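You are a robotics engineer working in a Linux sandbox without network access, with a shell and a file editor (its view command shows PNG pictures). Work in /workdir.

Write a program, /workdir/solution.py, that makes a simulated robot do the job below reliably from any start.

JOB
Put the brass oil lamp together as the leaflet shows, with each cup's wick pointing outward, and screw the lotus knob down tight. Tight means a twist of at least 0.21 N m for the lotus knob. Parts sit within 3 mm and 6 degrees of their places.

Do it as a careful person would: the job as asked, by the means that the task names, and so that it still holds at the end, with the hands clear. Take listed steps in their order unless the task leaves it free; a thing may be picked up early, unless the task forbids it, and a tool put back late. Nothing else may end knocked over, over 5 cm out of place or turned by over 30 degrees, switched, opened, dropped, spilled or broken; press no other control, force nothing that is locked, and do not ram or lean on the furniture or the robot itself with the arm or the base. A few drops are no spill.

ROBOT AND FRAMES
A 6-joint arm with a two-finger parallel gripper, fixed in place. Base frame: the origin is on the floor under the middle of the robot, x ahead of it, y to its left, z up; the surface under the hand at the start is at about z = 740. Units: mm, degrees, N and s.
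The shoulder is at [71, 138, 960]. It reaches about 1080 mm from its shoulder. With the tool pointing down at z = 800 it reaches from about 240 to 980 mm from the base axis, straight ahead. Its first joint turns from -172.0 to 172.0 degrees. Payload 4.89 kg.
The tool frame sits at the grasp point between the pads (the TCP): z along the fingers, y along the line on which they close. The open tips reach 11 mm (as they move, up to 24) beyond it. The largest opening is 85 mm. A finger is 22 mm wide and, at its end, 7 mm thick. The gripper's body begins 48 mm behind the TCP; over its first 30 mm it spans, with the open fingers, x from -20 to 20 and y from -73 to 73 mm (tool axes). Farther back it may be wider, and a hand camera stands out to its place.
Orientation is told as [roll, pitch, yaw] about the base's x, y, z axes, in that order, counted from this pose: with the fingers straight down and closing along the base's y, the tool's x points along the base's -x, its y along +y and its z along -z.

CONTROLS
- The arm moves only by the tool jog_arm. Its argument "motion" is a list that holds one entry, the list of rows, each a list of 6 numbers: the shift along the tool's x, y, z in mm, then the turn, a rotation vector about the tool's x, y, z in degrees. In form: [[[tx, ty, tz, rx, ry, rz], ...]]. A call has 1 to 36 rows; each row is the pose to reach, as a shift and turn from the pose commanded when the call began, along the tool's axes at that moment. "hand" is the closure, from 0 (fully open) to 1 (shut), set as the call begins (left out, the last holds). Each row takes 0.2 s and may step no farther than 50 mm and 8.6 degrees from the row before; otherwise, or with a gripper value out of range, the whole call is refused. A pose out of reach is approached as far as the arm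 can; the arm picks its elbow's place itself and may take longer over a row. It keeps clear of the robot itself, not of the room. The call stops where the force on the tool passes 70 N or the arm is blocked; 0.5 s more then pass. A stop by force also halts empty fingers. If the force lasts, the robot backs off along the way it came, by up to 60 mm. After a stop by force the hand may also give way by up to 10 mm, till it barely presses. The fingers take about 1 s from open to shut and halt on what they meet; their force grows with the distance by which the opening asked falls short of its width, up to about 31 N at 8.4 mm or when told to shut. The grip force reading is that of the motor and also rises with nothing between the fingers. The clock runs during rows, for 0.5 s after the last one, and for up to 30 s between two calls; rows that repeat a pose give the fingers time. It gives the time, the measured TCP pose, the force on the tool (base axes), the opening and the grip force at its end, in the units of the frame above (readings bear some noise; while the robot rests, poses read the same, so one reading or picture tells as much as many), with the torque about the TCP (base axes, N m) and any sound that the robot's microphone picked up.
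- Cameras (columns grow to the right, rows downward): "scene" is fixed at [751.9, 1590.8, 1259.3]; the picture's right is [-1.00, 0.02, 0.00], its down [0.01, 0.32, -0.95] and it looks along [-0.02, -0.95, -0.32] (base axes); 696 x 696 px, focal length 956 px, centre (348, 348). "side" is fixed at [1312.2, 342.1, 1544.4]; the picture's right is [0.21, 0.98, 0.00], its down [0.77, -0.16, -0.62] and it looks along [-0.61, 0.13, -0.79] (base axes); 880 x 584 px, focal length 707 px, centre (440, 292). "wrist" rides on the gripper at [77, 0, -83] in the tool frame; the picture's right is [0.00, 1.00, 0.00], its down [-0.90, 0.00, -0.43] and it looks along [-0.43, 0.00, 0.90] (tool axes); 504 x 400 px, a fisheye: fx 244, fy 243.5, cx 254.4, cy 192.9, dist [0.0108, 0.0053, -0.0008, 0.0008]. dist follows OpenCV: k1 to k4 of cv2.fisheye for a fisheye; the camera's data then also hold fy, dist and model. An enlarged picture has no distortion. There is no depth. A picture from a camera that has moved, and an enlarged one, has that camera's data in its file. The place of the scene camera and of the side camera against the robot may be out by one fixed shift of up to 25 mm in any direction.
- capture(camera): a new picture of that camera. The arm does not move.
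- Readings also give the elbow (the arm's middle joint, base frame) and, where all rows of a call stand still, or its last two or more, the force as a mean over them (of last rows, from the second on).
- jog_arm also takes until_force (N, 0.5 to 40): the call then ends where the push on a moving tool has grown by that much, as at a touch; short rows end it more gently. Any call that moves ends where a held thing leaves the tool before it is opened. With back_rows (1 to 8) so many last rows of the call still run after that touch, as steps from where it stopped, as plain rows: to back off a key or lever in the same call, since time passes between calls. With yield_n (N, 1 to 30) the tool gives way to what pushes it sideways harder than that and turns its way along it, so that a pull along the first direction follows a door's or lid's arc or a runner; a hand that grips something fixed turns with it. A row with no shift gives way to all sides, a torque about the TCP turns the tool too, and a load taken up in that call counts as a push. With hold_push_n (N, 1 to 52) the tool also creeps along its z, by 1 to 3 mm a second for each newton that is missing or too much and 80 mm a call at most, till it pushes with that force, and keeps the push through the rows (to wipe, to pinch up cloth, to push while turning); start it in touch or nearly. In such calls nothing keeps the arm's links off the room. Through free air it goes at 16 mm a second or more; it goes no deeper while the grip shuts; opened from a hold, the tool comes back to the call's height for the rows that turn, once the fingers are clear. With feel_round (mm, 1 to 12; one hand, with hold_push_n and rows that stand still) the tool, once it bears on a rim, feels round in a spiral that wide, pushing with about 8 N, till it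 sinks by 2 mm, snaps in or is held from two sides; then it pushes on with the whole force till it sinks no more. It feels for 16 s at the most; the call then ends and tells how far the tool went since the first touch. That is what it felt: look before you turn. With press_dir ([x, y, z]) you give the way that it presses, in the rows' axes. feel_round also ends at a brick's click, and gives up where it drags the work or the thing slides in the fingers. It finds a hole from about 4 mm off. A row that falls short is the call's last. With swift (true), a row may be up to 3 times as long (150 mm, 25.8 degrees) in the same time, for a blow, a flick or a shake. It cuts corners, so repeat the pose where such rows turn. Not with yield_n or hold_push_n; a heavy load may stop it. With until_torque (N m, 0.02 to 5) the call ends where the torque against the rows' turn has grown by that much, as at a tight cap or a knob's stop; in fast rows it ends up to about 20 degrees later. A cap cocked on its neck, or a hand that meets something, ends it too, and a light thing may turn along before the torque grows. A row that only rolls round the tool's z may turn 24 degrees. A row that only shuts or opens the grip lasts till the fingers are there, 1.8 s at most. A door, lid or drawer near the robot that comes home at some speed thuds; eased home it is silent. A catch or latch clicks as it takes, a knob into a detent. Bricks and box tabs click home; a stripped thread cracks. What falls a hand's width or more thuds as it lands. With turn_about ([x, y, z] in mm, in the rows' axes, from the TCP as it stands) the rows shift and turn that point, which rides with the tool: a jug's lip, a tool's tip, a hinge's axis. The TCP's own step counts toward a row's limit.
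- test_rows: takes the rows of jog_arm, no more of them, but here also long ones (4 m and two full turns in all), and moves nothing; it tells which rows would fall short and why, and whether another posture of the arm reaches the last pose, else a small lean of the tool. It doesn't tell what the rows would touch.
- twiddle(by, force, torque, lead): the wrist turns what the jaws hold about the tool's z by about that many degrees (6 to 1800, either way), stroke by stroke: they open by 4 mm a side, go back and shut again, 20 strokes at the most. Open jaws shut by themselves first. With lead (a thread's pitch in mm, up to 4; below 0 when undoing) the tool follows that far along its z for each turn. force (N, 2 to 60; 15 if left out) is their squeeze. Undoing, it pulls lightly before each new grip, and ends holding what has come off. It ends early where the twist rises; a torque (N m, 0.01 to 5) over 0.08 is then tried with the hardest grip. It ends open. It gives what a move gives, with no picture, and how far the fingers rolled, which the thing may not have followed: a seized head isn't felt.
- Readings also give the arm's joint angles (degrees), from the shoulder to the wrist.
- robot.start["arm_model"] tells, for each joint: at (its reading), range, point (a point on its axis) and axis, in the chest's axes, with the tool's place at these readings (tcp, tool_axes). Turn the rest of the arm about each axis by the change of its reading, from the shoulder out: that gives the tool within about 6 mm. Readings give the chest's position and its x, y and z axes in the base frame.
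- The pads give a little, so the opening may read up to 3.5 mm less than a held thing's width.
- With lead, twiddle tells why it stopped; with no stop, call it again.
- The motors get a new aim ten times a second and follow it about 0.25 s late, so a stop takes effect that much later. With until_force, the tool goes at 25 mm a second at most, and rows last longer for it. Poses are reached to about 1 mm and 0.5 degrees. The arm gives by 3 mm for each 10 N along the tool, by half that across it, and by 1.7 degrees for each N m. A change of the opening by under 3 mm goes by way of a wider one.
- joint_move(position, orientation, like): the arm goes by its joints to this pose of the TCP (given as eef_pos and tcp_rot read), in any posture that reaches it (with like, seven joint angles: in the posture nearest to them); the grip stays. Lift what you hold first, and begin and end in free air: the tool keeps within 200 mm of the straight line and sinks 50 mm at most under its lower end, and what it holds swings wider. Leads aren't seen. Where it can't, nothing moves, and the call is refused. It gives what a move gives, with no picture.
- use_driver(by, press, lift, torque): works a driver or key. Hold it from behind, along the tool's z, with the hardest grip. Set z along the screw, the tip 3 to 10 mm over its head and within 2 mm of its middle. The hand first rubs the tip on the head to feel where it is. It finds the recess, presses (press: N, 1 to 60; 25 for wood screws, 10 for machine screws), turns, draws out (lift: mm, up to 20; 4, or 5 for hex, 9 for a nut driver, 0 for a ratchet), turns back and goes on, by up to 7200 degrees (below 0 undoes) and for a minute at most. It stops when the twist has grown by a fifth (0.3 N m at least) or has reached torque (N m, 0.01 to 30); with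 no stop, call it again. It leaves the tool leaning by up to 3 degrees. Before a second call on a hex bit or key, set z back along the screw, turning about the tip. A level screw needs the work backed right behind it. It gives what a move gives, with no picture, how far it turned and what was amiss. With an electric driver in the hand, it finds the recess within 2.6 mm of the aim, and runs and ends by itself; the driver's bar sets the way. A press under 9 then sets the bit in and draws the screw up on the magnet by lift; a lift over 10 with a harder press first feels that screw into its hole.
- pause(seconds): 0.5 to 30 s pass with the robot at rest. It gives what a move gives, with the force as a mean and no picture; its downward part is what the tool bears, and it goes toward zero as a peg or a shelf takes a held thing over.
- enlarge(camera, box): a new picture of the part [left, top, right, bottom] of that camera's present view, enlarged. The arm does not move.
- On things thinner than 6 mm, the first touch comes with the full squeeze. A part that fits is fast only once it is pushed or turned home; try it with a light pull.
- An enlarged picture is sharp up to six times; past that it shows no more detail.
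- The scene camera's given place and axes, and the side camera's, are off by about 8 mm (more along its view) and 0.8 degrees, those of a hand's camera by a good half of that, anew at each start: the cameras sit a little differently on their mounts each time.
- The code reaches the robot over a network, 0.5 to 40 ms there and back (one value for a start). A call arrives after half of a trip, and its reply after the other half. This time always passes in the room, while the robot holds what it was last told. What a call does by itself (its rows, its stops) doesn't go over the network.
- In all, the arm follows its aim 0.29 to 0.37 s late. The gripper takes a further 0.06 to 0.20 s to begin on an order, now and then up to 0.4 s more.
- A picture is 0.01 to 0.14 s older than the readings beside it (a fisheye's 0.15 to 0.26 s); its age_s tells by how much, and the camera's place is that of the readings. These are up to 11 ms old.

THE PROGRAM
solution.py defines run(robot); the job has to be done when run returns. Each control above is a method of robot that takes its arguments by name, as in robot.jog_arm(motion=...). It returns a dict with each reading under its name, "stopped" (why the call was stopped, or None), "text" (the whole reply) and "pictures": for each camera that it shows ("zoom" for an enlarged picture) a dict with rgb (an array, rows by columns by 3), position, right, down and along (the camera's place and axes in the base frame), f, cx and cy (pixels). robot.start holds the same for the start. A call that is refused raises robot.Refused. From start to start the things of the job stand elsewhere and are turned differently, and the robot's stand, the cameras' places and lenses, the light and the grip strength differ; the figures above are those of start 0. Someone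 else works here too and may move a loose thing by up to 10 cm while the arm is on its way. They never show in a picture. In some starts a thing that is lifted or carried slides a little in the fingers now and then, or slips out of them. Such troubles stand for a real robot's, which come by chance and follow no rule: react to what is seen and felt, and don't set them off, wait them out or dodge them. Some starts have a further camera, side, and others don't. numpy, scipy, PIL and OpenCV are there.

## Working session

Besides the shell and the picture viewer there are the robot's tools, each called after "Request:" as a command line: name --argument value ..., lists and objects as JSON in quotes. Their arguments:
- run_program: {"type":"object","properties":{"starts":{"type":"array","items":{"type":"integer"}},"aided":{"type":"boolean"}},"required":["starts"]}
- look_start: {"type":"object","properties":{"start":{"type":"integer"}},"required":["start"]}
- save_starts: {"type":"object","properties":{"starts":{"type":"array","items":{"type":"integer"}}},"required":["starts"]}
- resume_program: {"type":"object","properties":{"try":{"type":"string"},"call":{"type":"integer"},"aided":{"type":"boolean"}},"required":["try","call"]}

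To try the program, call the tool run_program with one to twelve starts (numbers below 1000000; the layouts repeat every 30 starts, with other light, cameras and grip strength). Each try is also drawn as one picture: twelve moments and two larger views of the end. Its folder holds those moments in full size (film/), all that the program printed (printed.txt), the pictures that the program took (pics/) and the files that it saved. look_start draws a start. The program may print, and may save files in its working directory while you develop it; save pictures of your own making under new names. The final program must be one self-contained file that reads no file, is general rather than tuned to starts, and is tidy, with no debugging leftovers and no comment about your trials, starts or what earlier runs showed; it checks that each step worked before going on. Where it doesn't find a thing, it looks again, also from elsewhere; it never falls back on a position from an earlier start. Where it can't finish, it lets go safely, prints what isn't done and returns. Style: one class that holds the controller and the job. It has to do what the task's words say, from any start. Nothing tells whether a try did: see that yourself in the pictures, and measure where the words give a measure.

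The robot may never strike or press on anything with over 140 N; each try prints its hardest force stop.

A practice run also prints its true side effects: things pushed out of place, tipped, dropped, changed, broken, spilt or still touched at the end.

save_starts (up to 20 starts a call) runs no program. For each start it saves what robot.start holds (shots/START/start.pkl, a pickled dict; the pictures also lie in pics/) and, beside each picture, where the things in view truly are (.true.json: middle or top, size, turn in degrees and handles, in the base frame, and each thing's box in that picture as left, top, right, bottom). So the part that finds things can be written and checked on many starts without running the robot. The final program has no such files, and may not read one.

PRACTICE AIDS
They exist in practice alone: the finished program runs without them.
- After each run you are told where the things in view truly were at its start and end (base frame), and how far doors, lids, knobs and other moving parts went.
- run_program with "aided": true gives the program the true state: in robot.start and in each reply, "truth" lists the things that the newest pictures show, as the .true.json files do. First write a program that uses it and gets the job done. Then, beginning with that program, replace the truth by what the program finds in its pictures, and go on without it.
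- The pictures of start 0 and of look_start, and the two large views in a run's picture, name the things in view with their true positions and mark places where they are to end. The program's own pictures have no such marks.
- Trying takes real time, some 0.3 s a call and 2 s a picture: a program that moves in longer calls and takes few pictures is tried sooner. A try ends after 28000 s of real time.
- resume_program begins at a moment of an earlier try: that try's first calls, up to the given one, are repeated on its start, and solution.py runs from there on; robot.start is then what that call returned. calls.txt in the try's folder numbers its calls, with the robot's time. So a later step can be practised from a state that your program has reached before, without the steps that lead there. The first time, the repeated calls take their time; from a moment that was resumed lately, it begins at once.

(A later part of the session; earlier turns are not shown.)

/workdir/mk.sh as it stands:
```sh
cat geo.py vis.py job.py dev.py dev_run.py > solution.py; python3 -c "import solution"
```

```bash
cd /workdir && sh mk.sh && wc -l geo.py vis.py job.py solution.py && ls runs | tail -12
```

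```text
   154 geo.py
   367 vis.py
   959 job.py
  1582 solution.py
  3062 total
025_start9
026_start16
027_start0
027_start11
027_start16
027_start5
028_start0
028_start11
028_start16
028_start5
029_start5
030_start5
```

```bash
cd /workdir && cat geo.py && cat dev.py dev_run.py mk.sh
```

```text
"""Puts the brass oil lamp together as its leaflet shows and screws the lotus knob tight."""
from collections import Counter
from contextlib import suppress
from copy import deepcopy
from functools import partial
from itertools import product
from types import SimpleNamespace

import cv2
import numpy as np
from scipy.ndimage import distance_transform_edt, maximum_filter
from scipy.spatial import ConvexHull, cKDTree
from scipy.spatial.transform import Rotation

UP = np.array([0, 0, 1.])
DOWN = np.diag([-1., 1, -1])
SHOULDER = np.array([60, 0, 960.])
TABLE = 740.


class Record(SimpleNamespace):
    """A bundle of named values that equals only itself."""
    __eq__, __ne__ = object.__eq__, object.__ne__


# ---------------------------------------------------------------- the robot's geometry

def turn(vector):
    return Rotation.from_rotvec(vector, degrees=True).as_matrix()


def rotvec(axes):
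    return Rotation.from_matrix(axes).as_rotvec(degrees=True)


def wrap(angle):
    return (np.asarray(angle) + 180) % 360 - 180


def bearing(vector):
    return np.degrees(np.arctan2(vector[..., 1], vector[..., 0]))


def heading(angle):
    angle = np.radians(angle)
    return np.stack([np.cos(angle), np.sin(angle), 0 * angle], -1)


def span(vector):
    """Length of a vector as seen from above."""
    return np.hypot(vector[..., 0], vector[..., 1])


def tool_axes(yaw, tilt):
    """Tool axes with the fingers leaning by tilt towards the bearing yaw and the camera behind them."""
    yaw, tilt = np.broadcast_arrays(yaw, tilt)
    return Rotation.from_euler('ZY', np.stack([yaw, -tilt], -1), degrees=True).as_matrix() @ DOWN


def posture(places, axes):
    """For tool poses: swing, elbow and roll angles, and the arm's links as balls (centres, radii)."""
    z = axes[:, :, 2]
    wrist = places - 242 * z - SHOULDER
    swing = bearing(wrist) - np.degrees(np.arcsin(np.clip(134 / span(wrist), -1, 1)))
    out, side = heading(swing), heading(swing + 90)
    link = np.cross(z, side)
    link /= np.linalg.norm(link, axis=1, keepdims=True)
    fore = wrist - 100 * link
    r, h = (fore * out).sum(1), fore[:, 2]
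    bend = np.arccos(np.clip((r * r + h * h - 425 ** 2 - 392 ** 2) / (2 * 425 * 392), -1, 1))
    lean = np.arctan2(r, h) - np.arctan2(392 * np.sin(bend), 425 + 392 * np.cos(bend))
    elbow = 425 * (np.sin(lean)[:, None] * out + np.cos(lean)[:, None] * UP)
    x = axes[:, :, 0]
    roll = np.arctan2((np.cross(x, link) * z).sum(1), -(link * x).sum(1))
    end = fore - 127 * side
    links = [(138 * side, elbow + 138 * side, 45, 16), (elbow + 138 * side, elbow + 152 * side, 87, 2),
             (elbow + 7 * side, elbow + 70 * side, 62, 2), (elbow + 7 * side, end, 38, 16), (end, end, 66, 1),
             (fore, wrist, 60, 3), (wrist, wrist + 110 * z, 42, 6)]
    centres = np.concatenate([np.linspace(a, b, n, axis=1) for a, b, _, n in links], 1) + SHOULDER
    radii = np.concatenate([np.full(n, radius) for _, _, radius, n in links])
    return swing, np.degrees(bend), np.degrees(roll), centres, radii


def finger_tip(width):
    """How far the finger tips reach beyond the TCP at this opening."""
    return np.sqrt(57.5 ** 2 - (width / 2 - 5.5) ** 2) - 33


def hand(width):
    """The hand as balls in the tool frame: x, y, z, radius and the room wanted round each."""
    y, tip = width / 2, finger_tip(width)
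    knuckle = (y + 26, tip - 51)
    bars = []
    for s in (-1, 1):
        bars += [((x, s * (y + 3.5), tip - 3.5), (x, s * (y + 3.5), tip - 17), 3.5, 5) for x in (-7.5, 0, 7.5)]
        for x in (-6, 6):
            bars += [((x, s * (y + 6.5), tip - 24), (x, s * (y + 8), tip - 44), 7, 6),
                     ((x, s * (y + 16), tip - 47), (x, s * knuckle[0], knuckle[1]), 7, 8),
                     ((x, s * knuckle[0], knuckle[1] - 12), (x, s * 60, -80), 9, 8)]
        bars += [((x, s * (y + 8), tip - 44), (x, s * 16, -66), 6, 6) for x in (-14, 14)]
    bars += [((0, -24, -82), (0, 24, -82), 22, 6), ((0, 0, -112), (0, 0, -130), 39, 6),
             ((-49, -12, -87), (-49, 12, -87), 5, 6), ((-39, 0, -99), (-39, 0, -106), 17, 6),
             ((82, 0, -94), (82, 0, -95), 19, 8), ((40, 0, -117), (66, 0, -104), 10, 8)]
    return np.array([(*p, radius, room) for a, b, radius, room in bars
                     for p in np.linspace(a, b, 2 + int(np.linalg.norm(np.subtract(a, b)) / radius / 1.6))])


def leg(start, end, mm=32, degrees=7):
    """Poses from start to end, swinging round the robot and rolling the way that the wrist allows."""
    (p0, a0), (p1, a1) = start, end
    swing, _, roll, _, _ = posture(np.array([p0, p1]), np.array([a0, a1]))
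    spin = bearing(a1[:, 1]) - bearing(a0[:, 1])
    spin += 360 * np.round((wrap(swing[1] - swing[0]) - (roll[1] - roll[0]) - spin) / 360)
    lean = rotvec(turn(-spin * UP) @ a1 @ a0.T)
    polar = np.array([(span(p - SHOULDER), bearing(p - SHOULDER), p[2]) for p in (p0, p1)])
    change = polar[1] - polar[0]
    change[1] = wrap(change[1])
    length = np.linalg.norm(change * [1, np.radians(polar[:, 0].max()), 1])
    count = int(1 + max(length / mm, np.hypot(spin, np.linalg.norm(lean)) / degrees))
    share = np.arange(1, count + 1)[:, None] / count
    radius, angle, z = (polar[0] + share * change).T
    places = SHOULDER * [1, 1, 0] + radius[:, None] * heading(angle) + z[:, None] * UP
    return places, turn(share * spin * UP) @ turn(share * lean) @ a0


def path(poses, step):
    legs = [leg(a, b, mm=step, degrees=step / 4) for a, b in zip(poses, poses[1:])]
    return np.concatenate([p for p, _ in legs]), np.concatenate([a for _, a in legs])


def find_route(start, end, margin):
    """The shortest of many ways between two poses whose margin is good, else the best to be had: (poses, margin)."""
    best, best_margin = [start, end], margin([start, end], 12)
    if best_margin > -.1:
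        return best, best_margin
    random, (places, axes), routes = np.random.default_rng(0), leg(start, end, mm=10, degrees=2), []
    for bold in np.linspace(0, 1, 250):
        top, route = max(start[0][2], end[0][2]) + random.uniform(-20, 40 + 170 * bold), [start, end]
        for i, j in np.sort(random.beta(.35, .35, (2, 2)) * (len(places) - 1), 0).round().astype(int):
            via = places[i] + random.normal(0, 110 * bold ** 2, 3) * [1, 1, 0]
            route.insert(-1, (via + (top - via[2]) * min(random.uniform(0, 3), 1) * UP, axes[j if bold > .5 else i]))
        routes.append(route)
    routes.sort(key=lambda route: np.linalg.norm(np.diff([place for place, _ in route], axis=0), axis=1).sum())
    best_margin = -np.inf
    for i in range(700):
        size = random.uniform(.2, 1)
        route = routes[i] if i < len(routes) else [start, *((
            place + random.normal(0, 30 * size, 3), turn(random.normal(0, 8 * size, 3)) @ frame)
            for place, frame in best[1:-1]), end]
        if margin(route, 60) > best_margin and (found := margin(route, 12)) > best_margin:
            best, best_margin = route, found
        if best_margin > -.1 - i / 3000:
            break
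    return best, best_margin
import pickle,time,os,traceback
class Tape:
    """records every reply so that the run can be replayed offline"""
    def __init__(s,robot): s.r=robot; s.start=robot.start; s.Refused=robot.Refused; s.log=[]; s.truth={}; s.see(robot.start)
    def see(s,r):
        for t in r.get('truth') or []:
            old=[k for k in s.truth if k[0]==t['name'] and (t['name'] not in('oil cup','leaflet') or span(np.array(k[1])-t['centre'])<30)]
            for k in old: del s.truth[k]
            s.truth[t['name'],tuple(t['centre'])]=t
    def __getattr__(s,n):
        def call(**k):
            r=getattr(s.r,n)(**k); s.see(r); s.log.append((n,k,r)); return r
        return call
def R(x,n=1): return np.round(np.asarray(x,float),n).tolist()
def org(t): return np.array(t['centre'])-6*(t['name']==CARRIER)*heading(t['yaw']-90)-6.5*(t['name']==CUP)*heading(t['yaw'])
LINES=[]; SNAPS={}; CUR=[]
def log(*o):
    s=CUR[0]; LINES.append(' '.join(map(str,(f'[{s.n()} {s.state["clock"]:.0f}s]',*o))))
_fit,_fit_part,_fit_tumbled=fit,fit_part,fit_tumbled
import sys
def caller(): return sys._getframe(2).f_code.co_name
def fit(views,shape,axes,place,*a,**k):
    f=_fit(views,shape,axes,place,*a,**k); c=caller()
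    if c in('track_foot','fit_lamp','tighten','check_grip','check_pegs'):
        t=f'{c[-4:]}{R(f[1]-place)}' + (f'r{R(rotvec(f[0]@axes.T)[2])}' if c=='fit_lamp' else '')+f'm{f[2]:.2f}'
        if c=='check_pegs': t=f'c{f[2]:.2f}/{brassiness(views,f[1]+circle(15,24)).mean():.2f}'
        LINES[-1]+=' '+t.replace(', ',',')
    return f
def fit_part(views,name,axes,place,*a,**k):
    f=_fit_part(views,name,axes,place,*a,**k); c=caller(); s=CUR[0]
    if c=='take': log('seen',R(f[1]-place,2),R(f[2],2),'dyaw',R(rotvec(f[0]@axes.T)[2]))
    if c=='set_wicks':
        t=s.near(CUP,f[1]); LINES[-1]+=f" w{wrap(bearing(f[0][:,0])-bearing(f[1]-s.foot)):.1f}"+(f"(t{wrap(t['yaw']-bearing(f[1]-s.foot)):.1f})" if t else '')
    return f
def fit_tumbled(views,name,place):
    f=_fit_tumbled(views,name,place); t=CUR[0].near(name,f[1])
    log('tumbled',name,len(views),R(f[1]),'tilt',R(np.degrees(np.arccos(min(f[0][2,2],1))),0),'m',R(f[2],2),t and (t['centre'],t['tilt'])); return f
import io
class Pk(pickle.Pickler):
    def persistent_id(s,o): return 'R' if o is Record else None
class Un(pickle.Unpickler):
    def persistent_load(s,i): return Record
class Dev(LampBuilder):
    base=0
    def __init__(s,r): super().__init__(r); CUR[:]=[s]; log('start')
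    def n(s): return s.base+len(s.robot.log)
    def snap(s): f=io.BytesIO(); Pk(f).dump({k:v for k,v in s.__dict__.items() if k not in('robot','base')}); SNAPS[s.n()]=f.getvalue()
    def near(s,name,p):
        ts=[t for t in s.robot.truth.values() if t['name']==name]
        return min(ts,key=lambda t:np.linalg.norm(org(t)-p)) if ts else None
    def back_off(s): log('TROUBLE',list(s.troubles.items())[-3:],s.state['stopped']); s.snap(); super().back_off()
    def take_stock(s,wider):
        s.snap(); log('stock begins'); super().take_stock(wider); s.snap(); T=list(s.robot.truth.values()); o=[]
        for p in s.loose if T else ():
            t=min(T,key=lambda t:span(org(t)-p.place))
            if upright(p) and (p.name or t['name'] in KIT and t['tilt']<5) and (p.name!=t['name'] or span(org(t)-p.place)>2.5 or p.name==CUP and abs(wrap(bearing(p.axes[:,0])-t['yaw']))>5): o+=['WRONG',p.name,R(p.place),R(bearing(p.axes[:,0])),t['name'],t['centre'],t['yaw'],t['tilt']]
        log('stock',len(s.loose),'missing',s.missing(),*o)
        if o: print(*o)
    def take(s,way):
        s.snap(); log('take',way.part.name,R(way.part.place,0),'room',R(way.room,2),'tilt',R(-np.degrees(np.arcsin(way.axes[2,0]))*1,0),'yaw',R(bearing(way.axes[:,1])-90,0),'' if upright(way.part) else f'FALLEN {way.part.axes[2,2]:.2f}>{way.end[2,2]:.2f}')
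        super().take(way)
    def grip(s,way):
        try: super().grip(way)
        finally: LINES[-1]+=f" grip {s.state['gripper_width']} {s.state['wrist_force']}"
    def sink(s,place,axes,force=4,gentle=9):
        ok=super().sink(place,axes,force,gentle); c=caller2()
        if c in('enter','put') and (gentle or not ok or c=='put'): log(c,'miss',R(s.pose()[0]-place),s.state['wrist_force'],'' if ok else 'STOP')
        return ok
    def put(s,seat,axes):
        log('put',s.held.name,R(seat.place,0),seat.depth); super().put(seat,axes)
    def check_rod(s):
        log('rod'); n=len(s.built); super().check_rod()
        if len(s.built)>n:
            b=s.built[-1]; t=s.near(b.name,b.place); LINES[-1]+=f" ON {b.name} {t and (t['tilt'],t['foot_top_z'][0])}"
        s.snap()
    def slide(s,l,pinch,axes,place):
        s.snap(); log('SLIDE',R((place-l.place)@l.axes,0),R(rotvec(axes@l.axes.T)[2],0),'pinch',pinch.at[1])
        try: super().slide(l,pinch,axes,place)
        finally:
            s.look(); t=s.near('leaflet',l.place+52*l.axes[:,0]+133*UP); log('slid',R(l.place+52*l.axes[:,0],0),R(bearing(l.axes[:,1]),0),t and (t['centre'],t['yaw'],t['tilt']))
    def check_pegs(s):
        log('pegs'); super().check_pegs(); s.snap()
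    def screw(s,angle):
        r=super().screw(angle); log('screw',angle,r,s.state['eef_pos'][2],s.state.get('fingers rolled'),s.state['stopped']); return r
    def orbit(s,pose,centre,a,b,**k):
        r=super().orbit(pose,centre,a,b,**k)
        if k or a==0: log('orbit',R(a),R(b),r,R(wrap(bearing(s.pose()[1][:,1])-bearing(pose[1][:,1]))),s.state['wrist_force'],s.state['wrist_torque'])
        return r
def caller2(): return sys._getframe(2).f_code.co_name
def finish(s,robot):
    open('log.txt','w').write('\n'.join(LINES)+'\n'); print('built',len(s.built),'tight',s.tight,'calls',s.n())
    pickle.dump(dict(start=robot.start,log=s.robot.log,truth=list(s.robot.truth.values()),snaps=SNAPS),open('tape.pkl','wb'))
def resumed(robot,run,n):
    s=Dev.__new__(Dev); s.__dict__.update(Un(io.BytesIO(pickle.load(open(f'/workdir/runs/{run}/tape.pkl','rb'))['snaps'][n])).load())
    s.robot=Tape(robot); s.base=n; CUR[:]=[s]
    if 'eef_pos' in robot.start: s.state=robot.start
    log('resumed'); return s
def run(robot):
    s=Dev(Tape(robot))
    try: s.build()
    except Exception: print(traceback.format_exc()[-700:])
    finally: finish(s,robot)
cat geo.py vis.py job.py dev.py dev_run.py > solution.py; python3 -c "import solution"
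```

```bash
cd /workdir && cat vis.py
```

```text
# ---------------------------------------------------------------- the kit

def circle(radius, height, count=16):
    return radius * heading(np.arange(count) * 360 / count) + height * UP


def lathe(profile, sides=48):
    """Convex pieces of a turned body, given as (radius, height) corners from the bottom up."""
    rings = [circle(radius, height, sides) for radius, height in profile]
    step = np.diff(np.array(profile, float), axis=0)
    hollow = step[:-1, 0] * step[1:, 1] - step[:-1, 1] * step[1:, 0] < 0
    cuts = [0, *(np.flatnonzero(hollow) + 1), len(profile) - 1]
    return [np.vstack(rings[a:b + 1]) for a, b in zip(cuts, cuts[1:])]


def thinned(points, cell):
    return points[np.unique(np.round(points / cell), axis=0, return_index=True)[1]]


def kind(shape, width=0, floor=0, girth=0, belly=0, rests=()):
    """A sort of part, made of convex pieces.

    Standing, it is gripped where it has this width, with the pads down to the height floor. Fallen, it may rest at one
    of these tilts and is gripped at the height belly, where it has this girth. Tilted less than steady, it stands up.
    """
    skin = []
    for piece in shape:
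        n = int(np.ptp(piece, axis=0).max() / 3) + 1
        blend = np.array([(i, j, n - i - j) for i in range(n + 1) for j in range(n + 1 - i)]) / n
        skin.append((blend @ piece[ConvexHull(piece).simplices]).reshape(-1, 3))
    skin = thinned(np.vstack(skin), 3)
    height = max(piece[:, 2].max() for piece in shape)
    steady = np.degrees(np.arctan2(span(skin[skin[:, 2] < .5]).max(), height / 2))
    return Record(shape=shape, skin=skin, height=height, width=width, floor=floor, girth=girth, belly=belly,
                  rests=rests, steady=steady)


def grip_pose(kind, yaw, tilt):
    """The tool's pose, counted from a standing part's base, in which the pads hold it."""
    axes, (ahead, down, _) = tool_axes(yaw, tilt), 11 * heading(abs(tilt))
    tips = (kind.floor + down) * UP + np.clip(tilt / 4.6, 1 - ahead, ahead - 1) * heading(yaw)
    return tips - finger_tip(kind.width) * axes[..., 2], axes


COLLAR, LONG_STEM, RING, CARRIER, CUP = 'bell collar', 'long stem', 'wide ring', 'five-armed carrier', 'oil cup'
SHORT_STEM, BOWL, BEAD, KNOB = 'short stem', 'top bowl', 'small bead', 'lotus knob'
ORDER = [COLLAR, LONG_STEM, RING, CARRIER, *[CUP] * 5, SHORT_STEM, BOWL, BEAD, KNOB]
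ROD_TOP, PEG_REACH, PEG_SEAT, PEG_TOP = 230, 64.1, 4.1, 13.1
ROD = np.vstack([circle(4, z, 8) for z in range(30, ROD_TOP + 1, 2)])
ARM = [np.array([(x, y, z) for x in (10, PEG_REACH) for y in (-3.9, 3.9) for z in (0, 4.6)]),
       *(piece + [PEG_REACH, 0, 0]
         for piece in lathe([(11.2, 0), (11.2, PEG_SEAT), (3.1, PEG_SEAT), (3.1, PEG_TOP)], 24))]
SPOUT = np.array([(15.3, -9.5, 26), (15.3, 9.5, 26), (31.5, 0, 26), (17.8, 0, 17.5)])
SPOUT_FLANKS = np.array([(x, y, 26) for x in (19.5, 21, 22.5) for y in (-4.3, -3.2, 3.2, 4.3)])
WICK = np.array([(x, y, 27.5) for x in (15, 18, 20, 22, 24) for y in (-1.3, 0, 1.3)])
SPOKES = np.vstack([circle(radius, 3, 5) for radius in range(25, 71, 5)])
CROWN = np.vstack([circle(radius, z, 100) for radius in (30, 55, 80, 92) for z in (122, 137, 152)])
FOOT = kind(lathe([(63.7, 0), (64, 4.7), (58.5, 6), (58.5, 10.5), (56, 13), (45, 15), (45, 18), (24.5, 25),
                   (24.5, 30)]))
STRANGER = kind(lathe([(27, 0), (27, 60)]))
KIT = {
    COLLAR: kind(lathe([(21.9, 0), (21.9, 9.4), (10.7, 18.7), (13, 21), (13, 24)]),
                 width=44, floor=.5, girth=44, belly=5, rests=(90, 125, 180)),
    LONG_STEM: kind(lathe([(12.8, 0), (12.8, 2.9), (8.7, 6.1), (14.8, 15.5), (14.4, 19.5), (9.3, 30), (9.3, 44.4),
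                           (12.8, 47.2), (12.8, 50)]), width=26, floor=32, girth=29, belly=17, rests=(92, 180)),
    RING: kind(lathe([(11, 0), (19.6, 4.2), (19.8, 14), (10.8, 18)]),
               width=40, floor=1, girth=40, belly=9, rests=(30, 90)),
    CARRIER: kind(lathe([(13.9, 0), (13.9, 6.6), (11.5, 8.6), (11.5, 22)])
                  + [piece @ turn(72 * k * UP).T for k in range(5) for piece in ARM],
                  width=26, floor=9, girth=24, belly=18, rests=(180,)),
    CUP: kind(lathe([(10.8, 0), (10.8, 2), (7.8, 5.1), (8.8, 9.3), (17.8, 15.3), (18, 26)]) + [SPOUT],
              width=36, floor=11, girth=36, belly=21, rests=(65, 90, 180)),
    SHORT_STEM: kind(lathe([(11.9, 0), (11.9, 2.8), (8.3, 5.9), (8.3, 30.4), (11.9, 33), (11.9, 36)]),
                     width=24, floor=21, girth=24, belly=33, rests=(90,)),
    BOWL: kind(lathe([(18, 0), (31, 6), (38.8, 12), (38.6, 14), (10.2, 14), (10.2, 26)]),
               width=21, floor=15, girth=77, belly=13, rests=(20, 157, 180)),
    BEAD: kind(lathe([(9, 0), (12.3, 3), (12.3, 11), (9, 14)]), width=25, floor=1, girth=25, belly=7, rests=(90,)),
    KNOB: kind(lathe([(11.1, 0), (11.1, 12.4), (8.2, 12.7), (14, 19), (14.2, 30.9), (5, 45), (1.1, 53)]),
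               width=28, floor=15, girth=29, belly=25, rests=(88, 120)),
}

# A leaflet is an A3 board that leans back over a flat sole. Its frame lies under the middle of the top edge, x ahead.
LEAN, LEAFLET_TOP = heading(61), 265
BOARD = np.array([((LEAFLET_TOP - z) * LEAN[0] / LEAN[1], y, z) for z in range(3, 274, 5) for y in range(-220, 221, 5)])
SOLE = np.array([(x, y, 3) for x in range(-46, 147, 8) for y in range(-212, 213, 8)])
PRINT = BOARD[(np.abs(BOARD[:, 1]) < 200) & (BOARD[:, 2] > 15)][::2]
PINCHES = [Record(at=np.array([2, y, LEAFLET_TOP - 4]), axes=turn([0, -29, 0]) @ tool_axes(yaw, 0))
           for y in (0, -80, 80, -150, 150) for yaw in (-90, 90)]


def off_sole(points):
    """How far points, given in a leaflet's frame, lie outside its sole as seen from above."""
    return np.maximum(np.abs(points[..., 0] - 50) - 97, np.abs(points[..., 1]) - 210)


def glide(leaflet, axes, place):
    """The frames and places that a leaflet passes as it slides to a pose."""
    share = np.linspace(0, 1, 30)[:, None]
    turns = turn(share * rotvec(axes @ leaflet.axes.T))
    return turns @ leaflet.axes, leaflet.place + share * (place - leaflet.place)


# ---------------------------------------------------------------- pictures

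ANY_WAY = np.eye(6)  # ways in which a fit may move a thing: shifts along and turns about x, y and z
SHIFT, SHIFT_AND_TURN = ANY_WAY[:2], ANY_WAY[[0, 1, 5]]


def view_of(picture):
    """A picture with its camera; for each pixel how yellow it is, also as a tint, and how like brass (0 to 1)."""
    rgb = picture['rgb'].astype(np.float32)
    yellow = rgb[..., 1] - rgb[..., 2]
    tint = yellow / (rgb.sum(2) + 12)
    axes = Rotation.from_matrix(np.array([picture[k] for k in ('right', 'down', 'along')], float)).as_matrix()
    return Record(grey=rgb.mean(2), yellow=yellow, tint=tint, brass=np.clip((tint - .09) / .08, 0, 1),
                  eye=np.array(picture['position'], float), axes=axes, dist=picture.get('dist'),
                  f=np.array([picture['f'], picture.get('fy', picture['f'])]),
                  centre=np.array([picture['cx'], picture['cy']]))


def project(view, points):
    p = (points - view.eye) @ view.axes.T
    if view.dist is None:
        return view.centre + view.f * p[..., :2] / np.maximum(p[..., 2:], 1)
    aside = span(p)[..., None] + 1e-9
    angle = np.arctan2(aside, p[..., 2:])
    return view.centre + view.f * p[..., :2] / aside * angle * np.polyval([*view.dist[::-1], 1], angle ** 2)


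def sample(image, pixels):
    """The image's values at these places; nan outside it."""
    pixels = (pixels - .5).astype(np.float32)
    grid = pixels[:, None] if pixels.ndim == 2 else pixels
    return cv2.remap(image, grid, None, cv2.INTER_LINEAR, borderValue=np.nan).reshape(pixels.shape[:-1])


def blank_out(view, centres, radii=2.5):
    """Marks as unknown what lies behind these balls or outside a fisheye's round."""
    hidden = np.full(view.grey.shape, view.dist is not None, np.uint8)
    if view.dist is not None:
        cv2.circle(hidden, view.centre.astype(int).tolist(), int(1.06 * view.f[0]), 0, -1)
    radii = np.broadcast_to(radii, len(centres))
    ahead = (centres - view.eye) @ view.axes[2] > radii + 10
    centres, radii = centres[ahead], radii[ahead, None] + 2
    middles = project(view, centres)
    sizes = np.max([span(project(view, centres + radii * axis) - middles) for axis in view.axes[:2]], 0)
    for middle, size in zip(middles.astype(int).tolist(), sizes):
        cv2.circle(hidden, middle, int(1.1 * size), 1, -1)
    view.brass[hidden > 0] = view.grey[hidden > 0] = np.nan


def shows(view, place):
    """Whether a small thing that stands at a place is wholly in view."""
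    return not np.isnan(sample(view.brass, project(view, place + np.r_[circle(22, 0, 8), circle(18, 35, 8)]))).any()


def outline(view, shape, axes, place, count=160):
    """Points of a shape that lie on its silhouette (in its own frame), and their normals in the picture."""
    hulls = []
    for piece in shape:
        pixels = project(view, piece @ axes.T + place)
        order = cv2.convexHull(pixels.astype(np.float32), returnPoints=False)[:, 0]
        hulls.append((piece[np.r_[order, order[0]]], pixels[np.r_[order, order[0]]]))
    every = np.vstack([pixels for _, pixels in hulls])
    low, size = every.min(0), np.ptp(every, axis=0).max() + 1e-6
    covered = np.zeros((256, 256), np.uint8)
    points, spots, normals = [], [], []
    for corners, pixels in hulls:
        pixels = (pixels - low) * 240 / size + 8
        cv2.fillConvexPoly(covered, np.round(pixels * 16).astype(np.int32), 1, shift=4)
        edge = np.diff(pixels, axis=0)
        length = span(edge) + 1e-9
        arc = np.r_[0, np.cumsum(length)]
        steps = np.arange(0, arc[-1], 770 / count)
        i = np.searchsorted(arc, steps, 'right') - 1
        share = ((steps - arc[i]) / length[i])[:, None]
        points.append(corners[i] + share * (corners[i + 1] - corners[i]))
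        spots.append(pixels[i] + share * edge[i])
        normals.append(edge[i, ::-1] * [1, -1] / length[i, None])
    points, spots, normals = map(np.vstack, (points, spots, normals))
    column, row = np.round(spots + 2 * normals).astype(int).T
    free = covered[row, column] == 0
    return points[free], normals[free]


def brass_edges(view, pixels, normals, reach):
    """How far out along each normal the brass ends (pixels); nan where it doesn't within reach."""
    steps = np.arange(-reach - 4, reach + 4.1, .5)
    line = pixels[:, None] + steps[:, None] * normals[:, None]
    brass, yellow = sample(view.brass, line), np.nan_to_num(sample(view.yellow, line))
    total, unknown = np.nancumsum(brass, 1), np.cumsum(np.isnan(brass), 1)
    i = np.arange(8, len(steps) - 8)
    drop = (total[:, i - 1] - total[:, i - 7] - total[:, i + 6] + total[:, i]) / 6
    drop *= unknown[:, i + 8] == unknown[:, i - 8]
    best, rows = np.argmax(drop - .25 * np.abs(steps[i]) / reach, 1), np.arange(len(pixels))
    near = i[best, None] + np.arange(-5, 6)
    fall = np.maximum(-np.diff(yellow[rows[:, None], near], axis=1), 0) ** 2 + 1e-9
    offset = (fall * (steps[near[:, 1:]] - .25)).sum(1) / fall.sum(1)
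    return np.where(drop[rows, best] > .45, offset, np.nan)


def measure(view, rim, axes, place, reach):
    """For the outline points in view: place, direction of measure, offset of the edge (mm) and its likely error."""
    corners, normals = rim
    points = corners @ axes.T + place
    pixels = project(view, points)
    shown = ~np.isnan(sample(view.brass, pixels))
    if not shown.any():
        return np.zeros((0, 3)), np.zeros((0, 3)), np.zeros(0), np.zeros(0)
    points, pixels, normals = points[shown], pixels[shown], normals[shown]
    way = np.stack([((project(view, points + step) - pixels) * normals).sum(1) for step in np.eye(3) / 10], 1) * 10
    scale = np.linalg.norm(way, axis=1)
    offset = brass_edges(view, pixels, normals, int(np.clip(reach * np.median(scale) + 1, 2, 120)))
    return points, way / scale[:, None], offset / scale, np.hypot(.35, .45 / scale)


def solve(matrix, values, errors, spread, stiffness, rest=0.):
    """Least squares that ignores values further off than about spread; stiffness pulls the result towards rest."""
    known = ~np.isnan(values)
    matrix, values, errors = matrix[known], values[known], errors[known]
    result = np.zeros(matrix.shape[1])
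    for wider in (4, 2, 1, 1, 1):
        weighted = matrix.T / errors ** 2 / (1 + ((values - matrix @ result) / (wider * spread)) ** 2) ** 2
        result = np.linalg.solve(weighted @ matrix + np.diag(stiffness), weighted @ values + stiffness * rest)
    return result


def fit(views, shape, axes, place, free=SHIFT, reaches=(6, 3, 1.5), count=160):
    """Moves a shape in the free ways onto the brass outlines: (axes, place, the share of it that matches)."""
    rims = None
    if not views:
        return axes, place, 0.
    for reach in reaches:
        if rims is None or free[:, 3:].any():
            rims = [outline(view, shape, axes, place, count) for view in views]
        points, way, offset, error = map(np.concatenate, zip(
            *[measure(view, rim, axes, place, reach) for view, rim in zip(views, rims)]))
        if len(offset) < 25:
            return axes, place, 0.
        matrix = np.c_[way, np.radians(np.cross(points - place, way))] @ free.T
        step = solve(matrix, offset, error, reach / 3, np.full(len(free), .2))
        axes, place = turn(step @ free[:, 3:]) @ axes, place + step @ free[:, :3]
    return axes, place, np.nan_to_num(np.exp(-((offset - matrix @ step) / error) ** 2 / 2)).mean()


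def brassiness(views, points):
    """The share of the views that show brass at each point."""
    values = np.array([sample(view.brass, project(view, points)) for view in views])
    return np.nansum(values, 0) / np.maximum((~np.isnan(values)).sum(0), min(len(views), 3))


def best_turn(views, axes, place, angles, brass, other):
    """Of these turns of a part, the one that best puts one set of its points on brass and the other off it."""
    turns = (axes @ turn(angles[:, None] * UP)).swapaxes(1, 2)
    scores = brassiness(views, place + brass @ turns).mean(1) - brassiness(views, place + other @ turns).mean(1)
    good = scores >= scores.max() - .05
    good &= np.abs(wrap(angles - angles[scores.argmax()])) < 15
    return axes @ turn(bearing(heading(angles[good]).mean(0)) * UP)


def best_shift(views, points, place):
    """The place near the given one at which these points lie best on brass, and how well."""
    x, y = np.mgrid[-21:22:3, -21:22:3]
    places = place + np.c_[x.ravel(), y.ravel(), 0 * x.ravel()]
    scores = brassiness(views, places[:, None] + thinned(points, 7)).mean(1) - (span(places - place) / 70) ** 2
    return places[scores >= scores.max() - .02].mean(0), scores.max()


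def fit_part(views, name, axes, place, free=SHIFT, reaches=(6, 3, 1.5)):
    """Fits one sort of part to the views, with the way that its arms or its wick point: (axes, place, match)."""
    shape = KIT[name].shape
    if name == CARRIER and views:
        axes = best_turn(views, axes, place, np.arange(-36., 36, 2), SPOKES, SPOKES @ turn(36 * UP))
        return fit(views, shape, axes, place, np.r_[free, [[0, 0, 0, *axes[:, 2]]]], reaches, 300)
    if name == CUP and views:
        axes, place, _ = fit(views, shape[:-1], axes, place, free, reaches)
        beside = WICK if axes[2, 2] > .9 else np.vstack([SPOUT_FLANKS @ turn(a * UP) for a in (-50, 50)])
        axes, reaches = best_turn(views, axes, place, np.arange(0., 360), SPOUT_FLANKS, beside), reaches[-1:]
    axes, place, match = fit(views, shape, axes, place, free, reaches)
    return axes, place, match * (1.25 if name == KNOB else 1)  # the knob's flutes stray from its round model


def fit_tumbled(views, name, place):
    """Fits a part that may stand, lie or lean near a place in any way: (axes, place, match)."""
    kind, guesses = KIT[name], []
    skin = kind.skin[span(kind.skin) < 19] if name == CUP else kind.skin
    for tilt in (0, *kind.rests):
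        for way in np.arange(0, 360, 15 if tilt % 180 else 360):
            axes = turn(tilt * heading(way))
            points = skin @ axes.T
            base = place - np.r_[points.mean(0)[:2], points[:, 2].min()]
            guesses.append((tilt % 180, axes, *best_shift(views, points, base)))
    guesses.sort(key=lambda guess: (guess[0] > 0, -guess[3]))
    return max((fit_part(views, name, axes, base, ANY_WAY, (8, 6, 4, 3, 2, 1.5)) for _, axes, base, _ in guesses[:8]),
               key=lambda found: found[2])


def foot_scores(views, places):
    """How much a broad round brass foot seems to stand at each place."""
    inner, outer = np.r_[circle(56, 8), circle(36, 22, 8)], np.r_[circle(78, 8), circle(25, 62, 8)]
    return brassiness(views, places[:, None] + inner).mean(1) - brassiness(views, places[:, None] + outer).mean(1)


def stereo(a, b):
    """Points in space from two fisheye views that lie side by side."""
    base = np.linalg.norm(b.eye - a.eye)
    along = (b.eye - a.eye) / base
    across = np.cross(a.axes[2], along)
    across /= np.linalg.norm(across)
    step = 1 / 260
    swing, aside = np.mgrid[-.95:.95:step, -1.45:1.1:step][..., None]
    rays = np.cos(swing) * np.cross(along, across) + np.sin(swing) * across + np.tan(aside) * along
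    left, right = (sample(110 * np.sqrt(v.grey / np.nanmean(v.grey)), project(v, v.eye + rays)) for v in (a, b))
    matcher = cv2.StereoSGBM_create(0, 96, 5, P1=100, P2=900, disp12MaxDiff=1, uniquenessRatio=12,
                                    speckleWindowSize=60, speckleRange=1, mode=cv2.STEREO_SGBM_MODE_HH)
    shift = matcher.compute(*(np.nan_to_num(g).clip(0, 255).astype(np.uint8) for g in (left, right))) / 16
    row, column = np.indices(shift.shape)
    right = sample(right, np.dstack([column - shift, row]) + .5)
    left, right = (cv2.Sobel(cv2.GaussianBlur(g, (3, 3), .7), -1, 1, 0) / 8 for g in (left, right))
    both, one, other = (cv2.GaussianBlur(g, (7, 7), 1.8) for g in (left * right, left * left, right * right))
    sure = (shift > 4) & (both > .85 * np.sqrt(one * other)) & (np.abs(left) > 1)
    return a.eye + rays[sure] * base / (np.tan(aside[sure]) - np.tan(aside[sure] - step * shift[sure, None]))


def crowded(points, radius, count):
    """The points that have so many neighbours within a radius."""
    return points[cKDTree(points).query_ball_point(points, radius, return_length=True) >= count]


def agreed(clouds, low, high):
    """The points between two heights that at least two clouds have in common, without the stray ones."""
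    clouds = [thinned(cloud[(cloud[:, 2] > low) & (cloud[:, 2] < high)], 3) for cloud in clouds]
    cloud = np.vstack(clouds)
    votes = sum(cKDTree(other).query(cloud, distance_upper_bound=8)[0] < 8 for other in clouds)
    return thinned(crowded(cloud[votes >= 2], 12, 10), 5)


def find_leaflet(cloud, foot):
    """The leaflet that has most points in a cloud, or None. Of one seen in part, the end near the foot is trusted."""
    high = cloud[cloud[:, 2] > foot[2] + 45]
    if len(high) < 400:
        return None
    a, b, c = high[np.random.default_rng(0).integers(len(high), size=(3, 1500))]
    normal = np.cross(b - a, c - a)
    normal /= np.linalg.norm(normal, axis=1, keepdims=True) + 1e-9
    leaning = np.abs(np.abs(normal[:, 2]) - LEAN[0]) < .08
    best = np.argmax((np.abs(high @ normal.T - (a * normal).sum(1)) < 4).sum(0) * leaning)
    middle, normal = a[best], normal[best]
    for _ in range(10):
        edge = heading(bearing(normal) + 90)
        on = high[(np.abs((high - middle) @ normal) < 5) & (np.abs((high - middle) @ edge) < 230)]
        on = on[np.argsort(on @ edge)]
        on = max(np.split(on, np.flatnonzero(np.diff(on @ edge) > 25) + 1), key=len)
        if len(on) < 80:
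            return None
        middle = on.mean(0)
        normal = np.linalg.svd(on - middle, full_matrices=False)[2][2]
    if len(on) < 400 or np.ptp(on[:, 2]) < 70 or abs(abs(normal[2]) - LEAN[0]) > .08:
        return None
    axes = turn(bearing(normal * normal[2]) * UP)
    x, _, z = (middle - foot) @ axes
    near, far = sorted(np.percentile((on - foot) @ axes[:, 1], [.3, 99.7]), key=abs)
    y = near + np.sign(far - near) * max(abs(far - near) / 2, 208)
    place = foot + axes @ [x - (LEAFLET_TOP - z) * LEAN[0] / LEAN[1], y, 0]
    return Record(name='leaflet', axes=axes, place=place, skin=np.r_[BOARD, SOLE])
```

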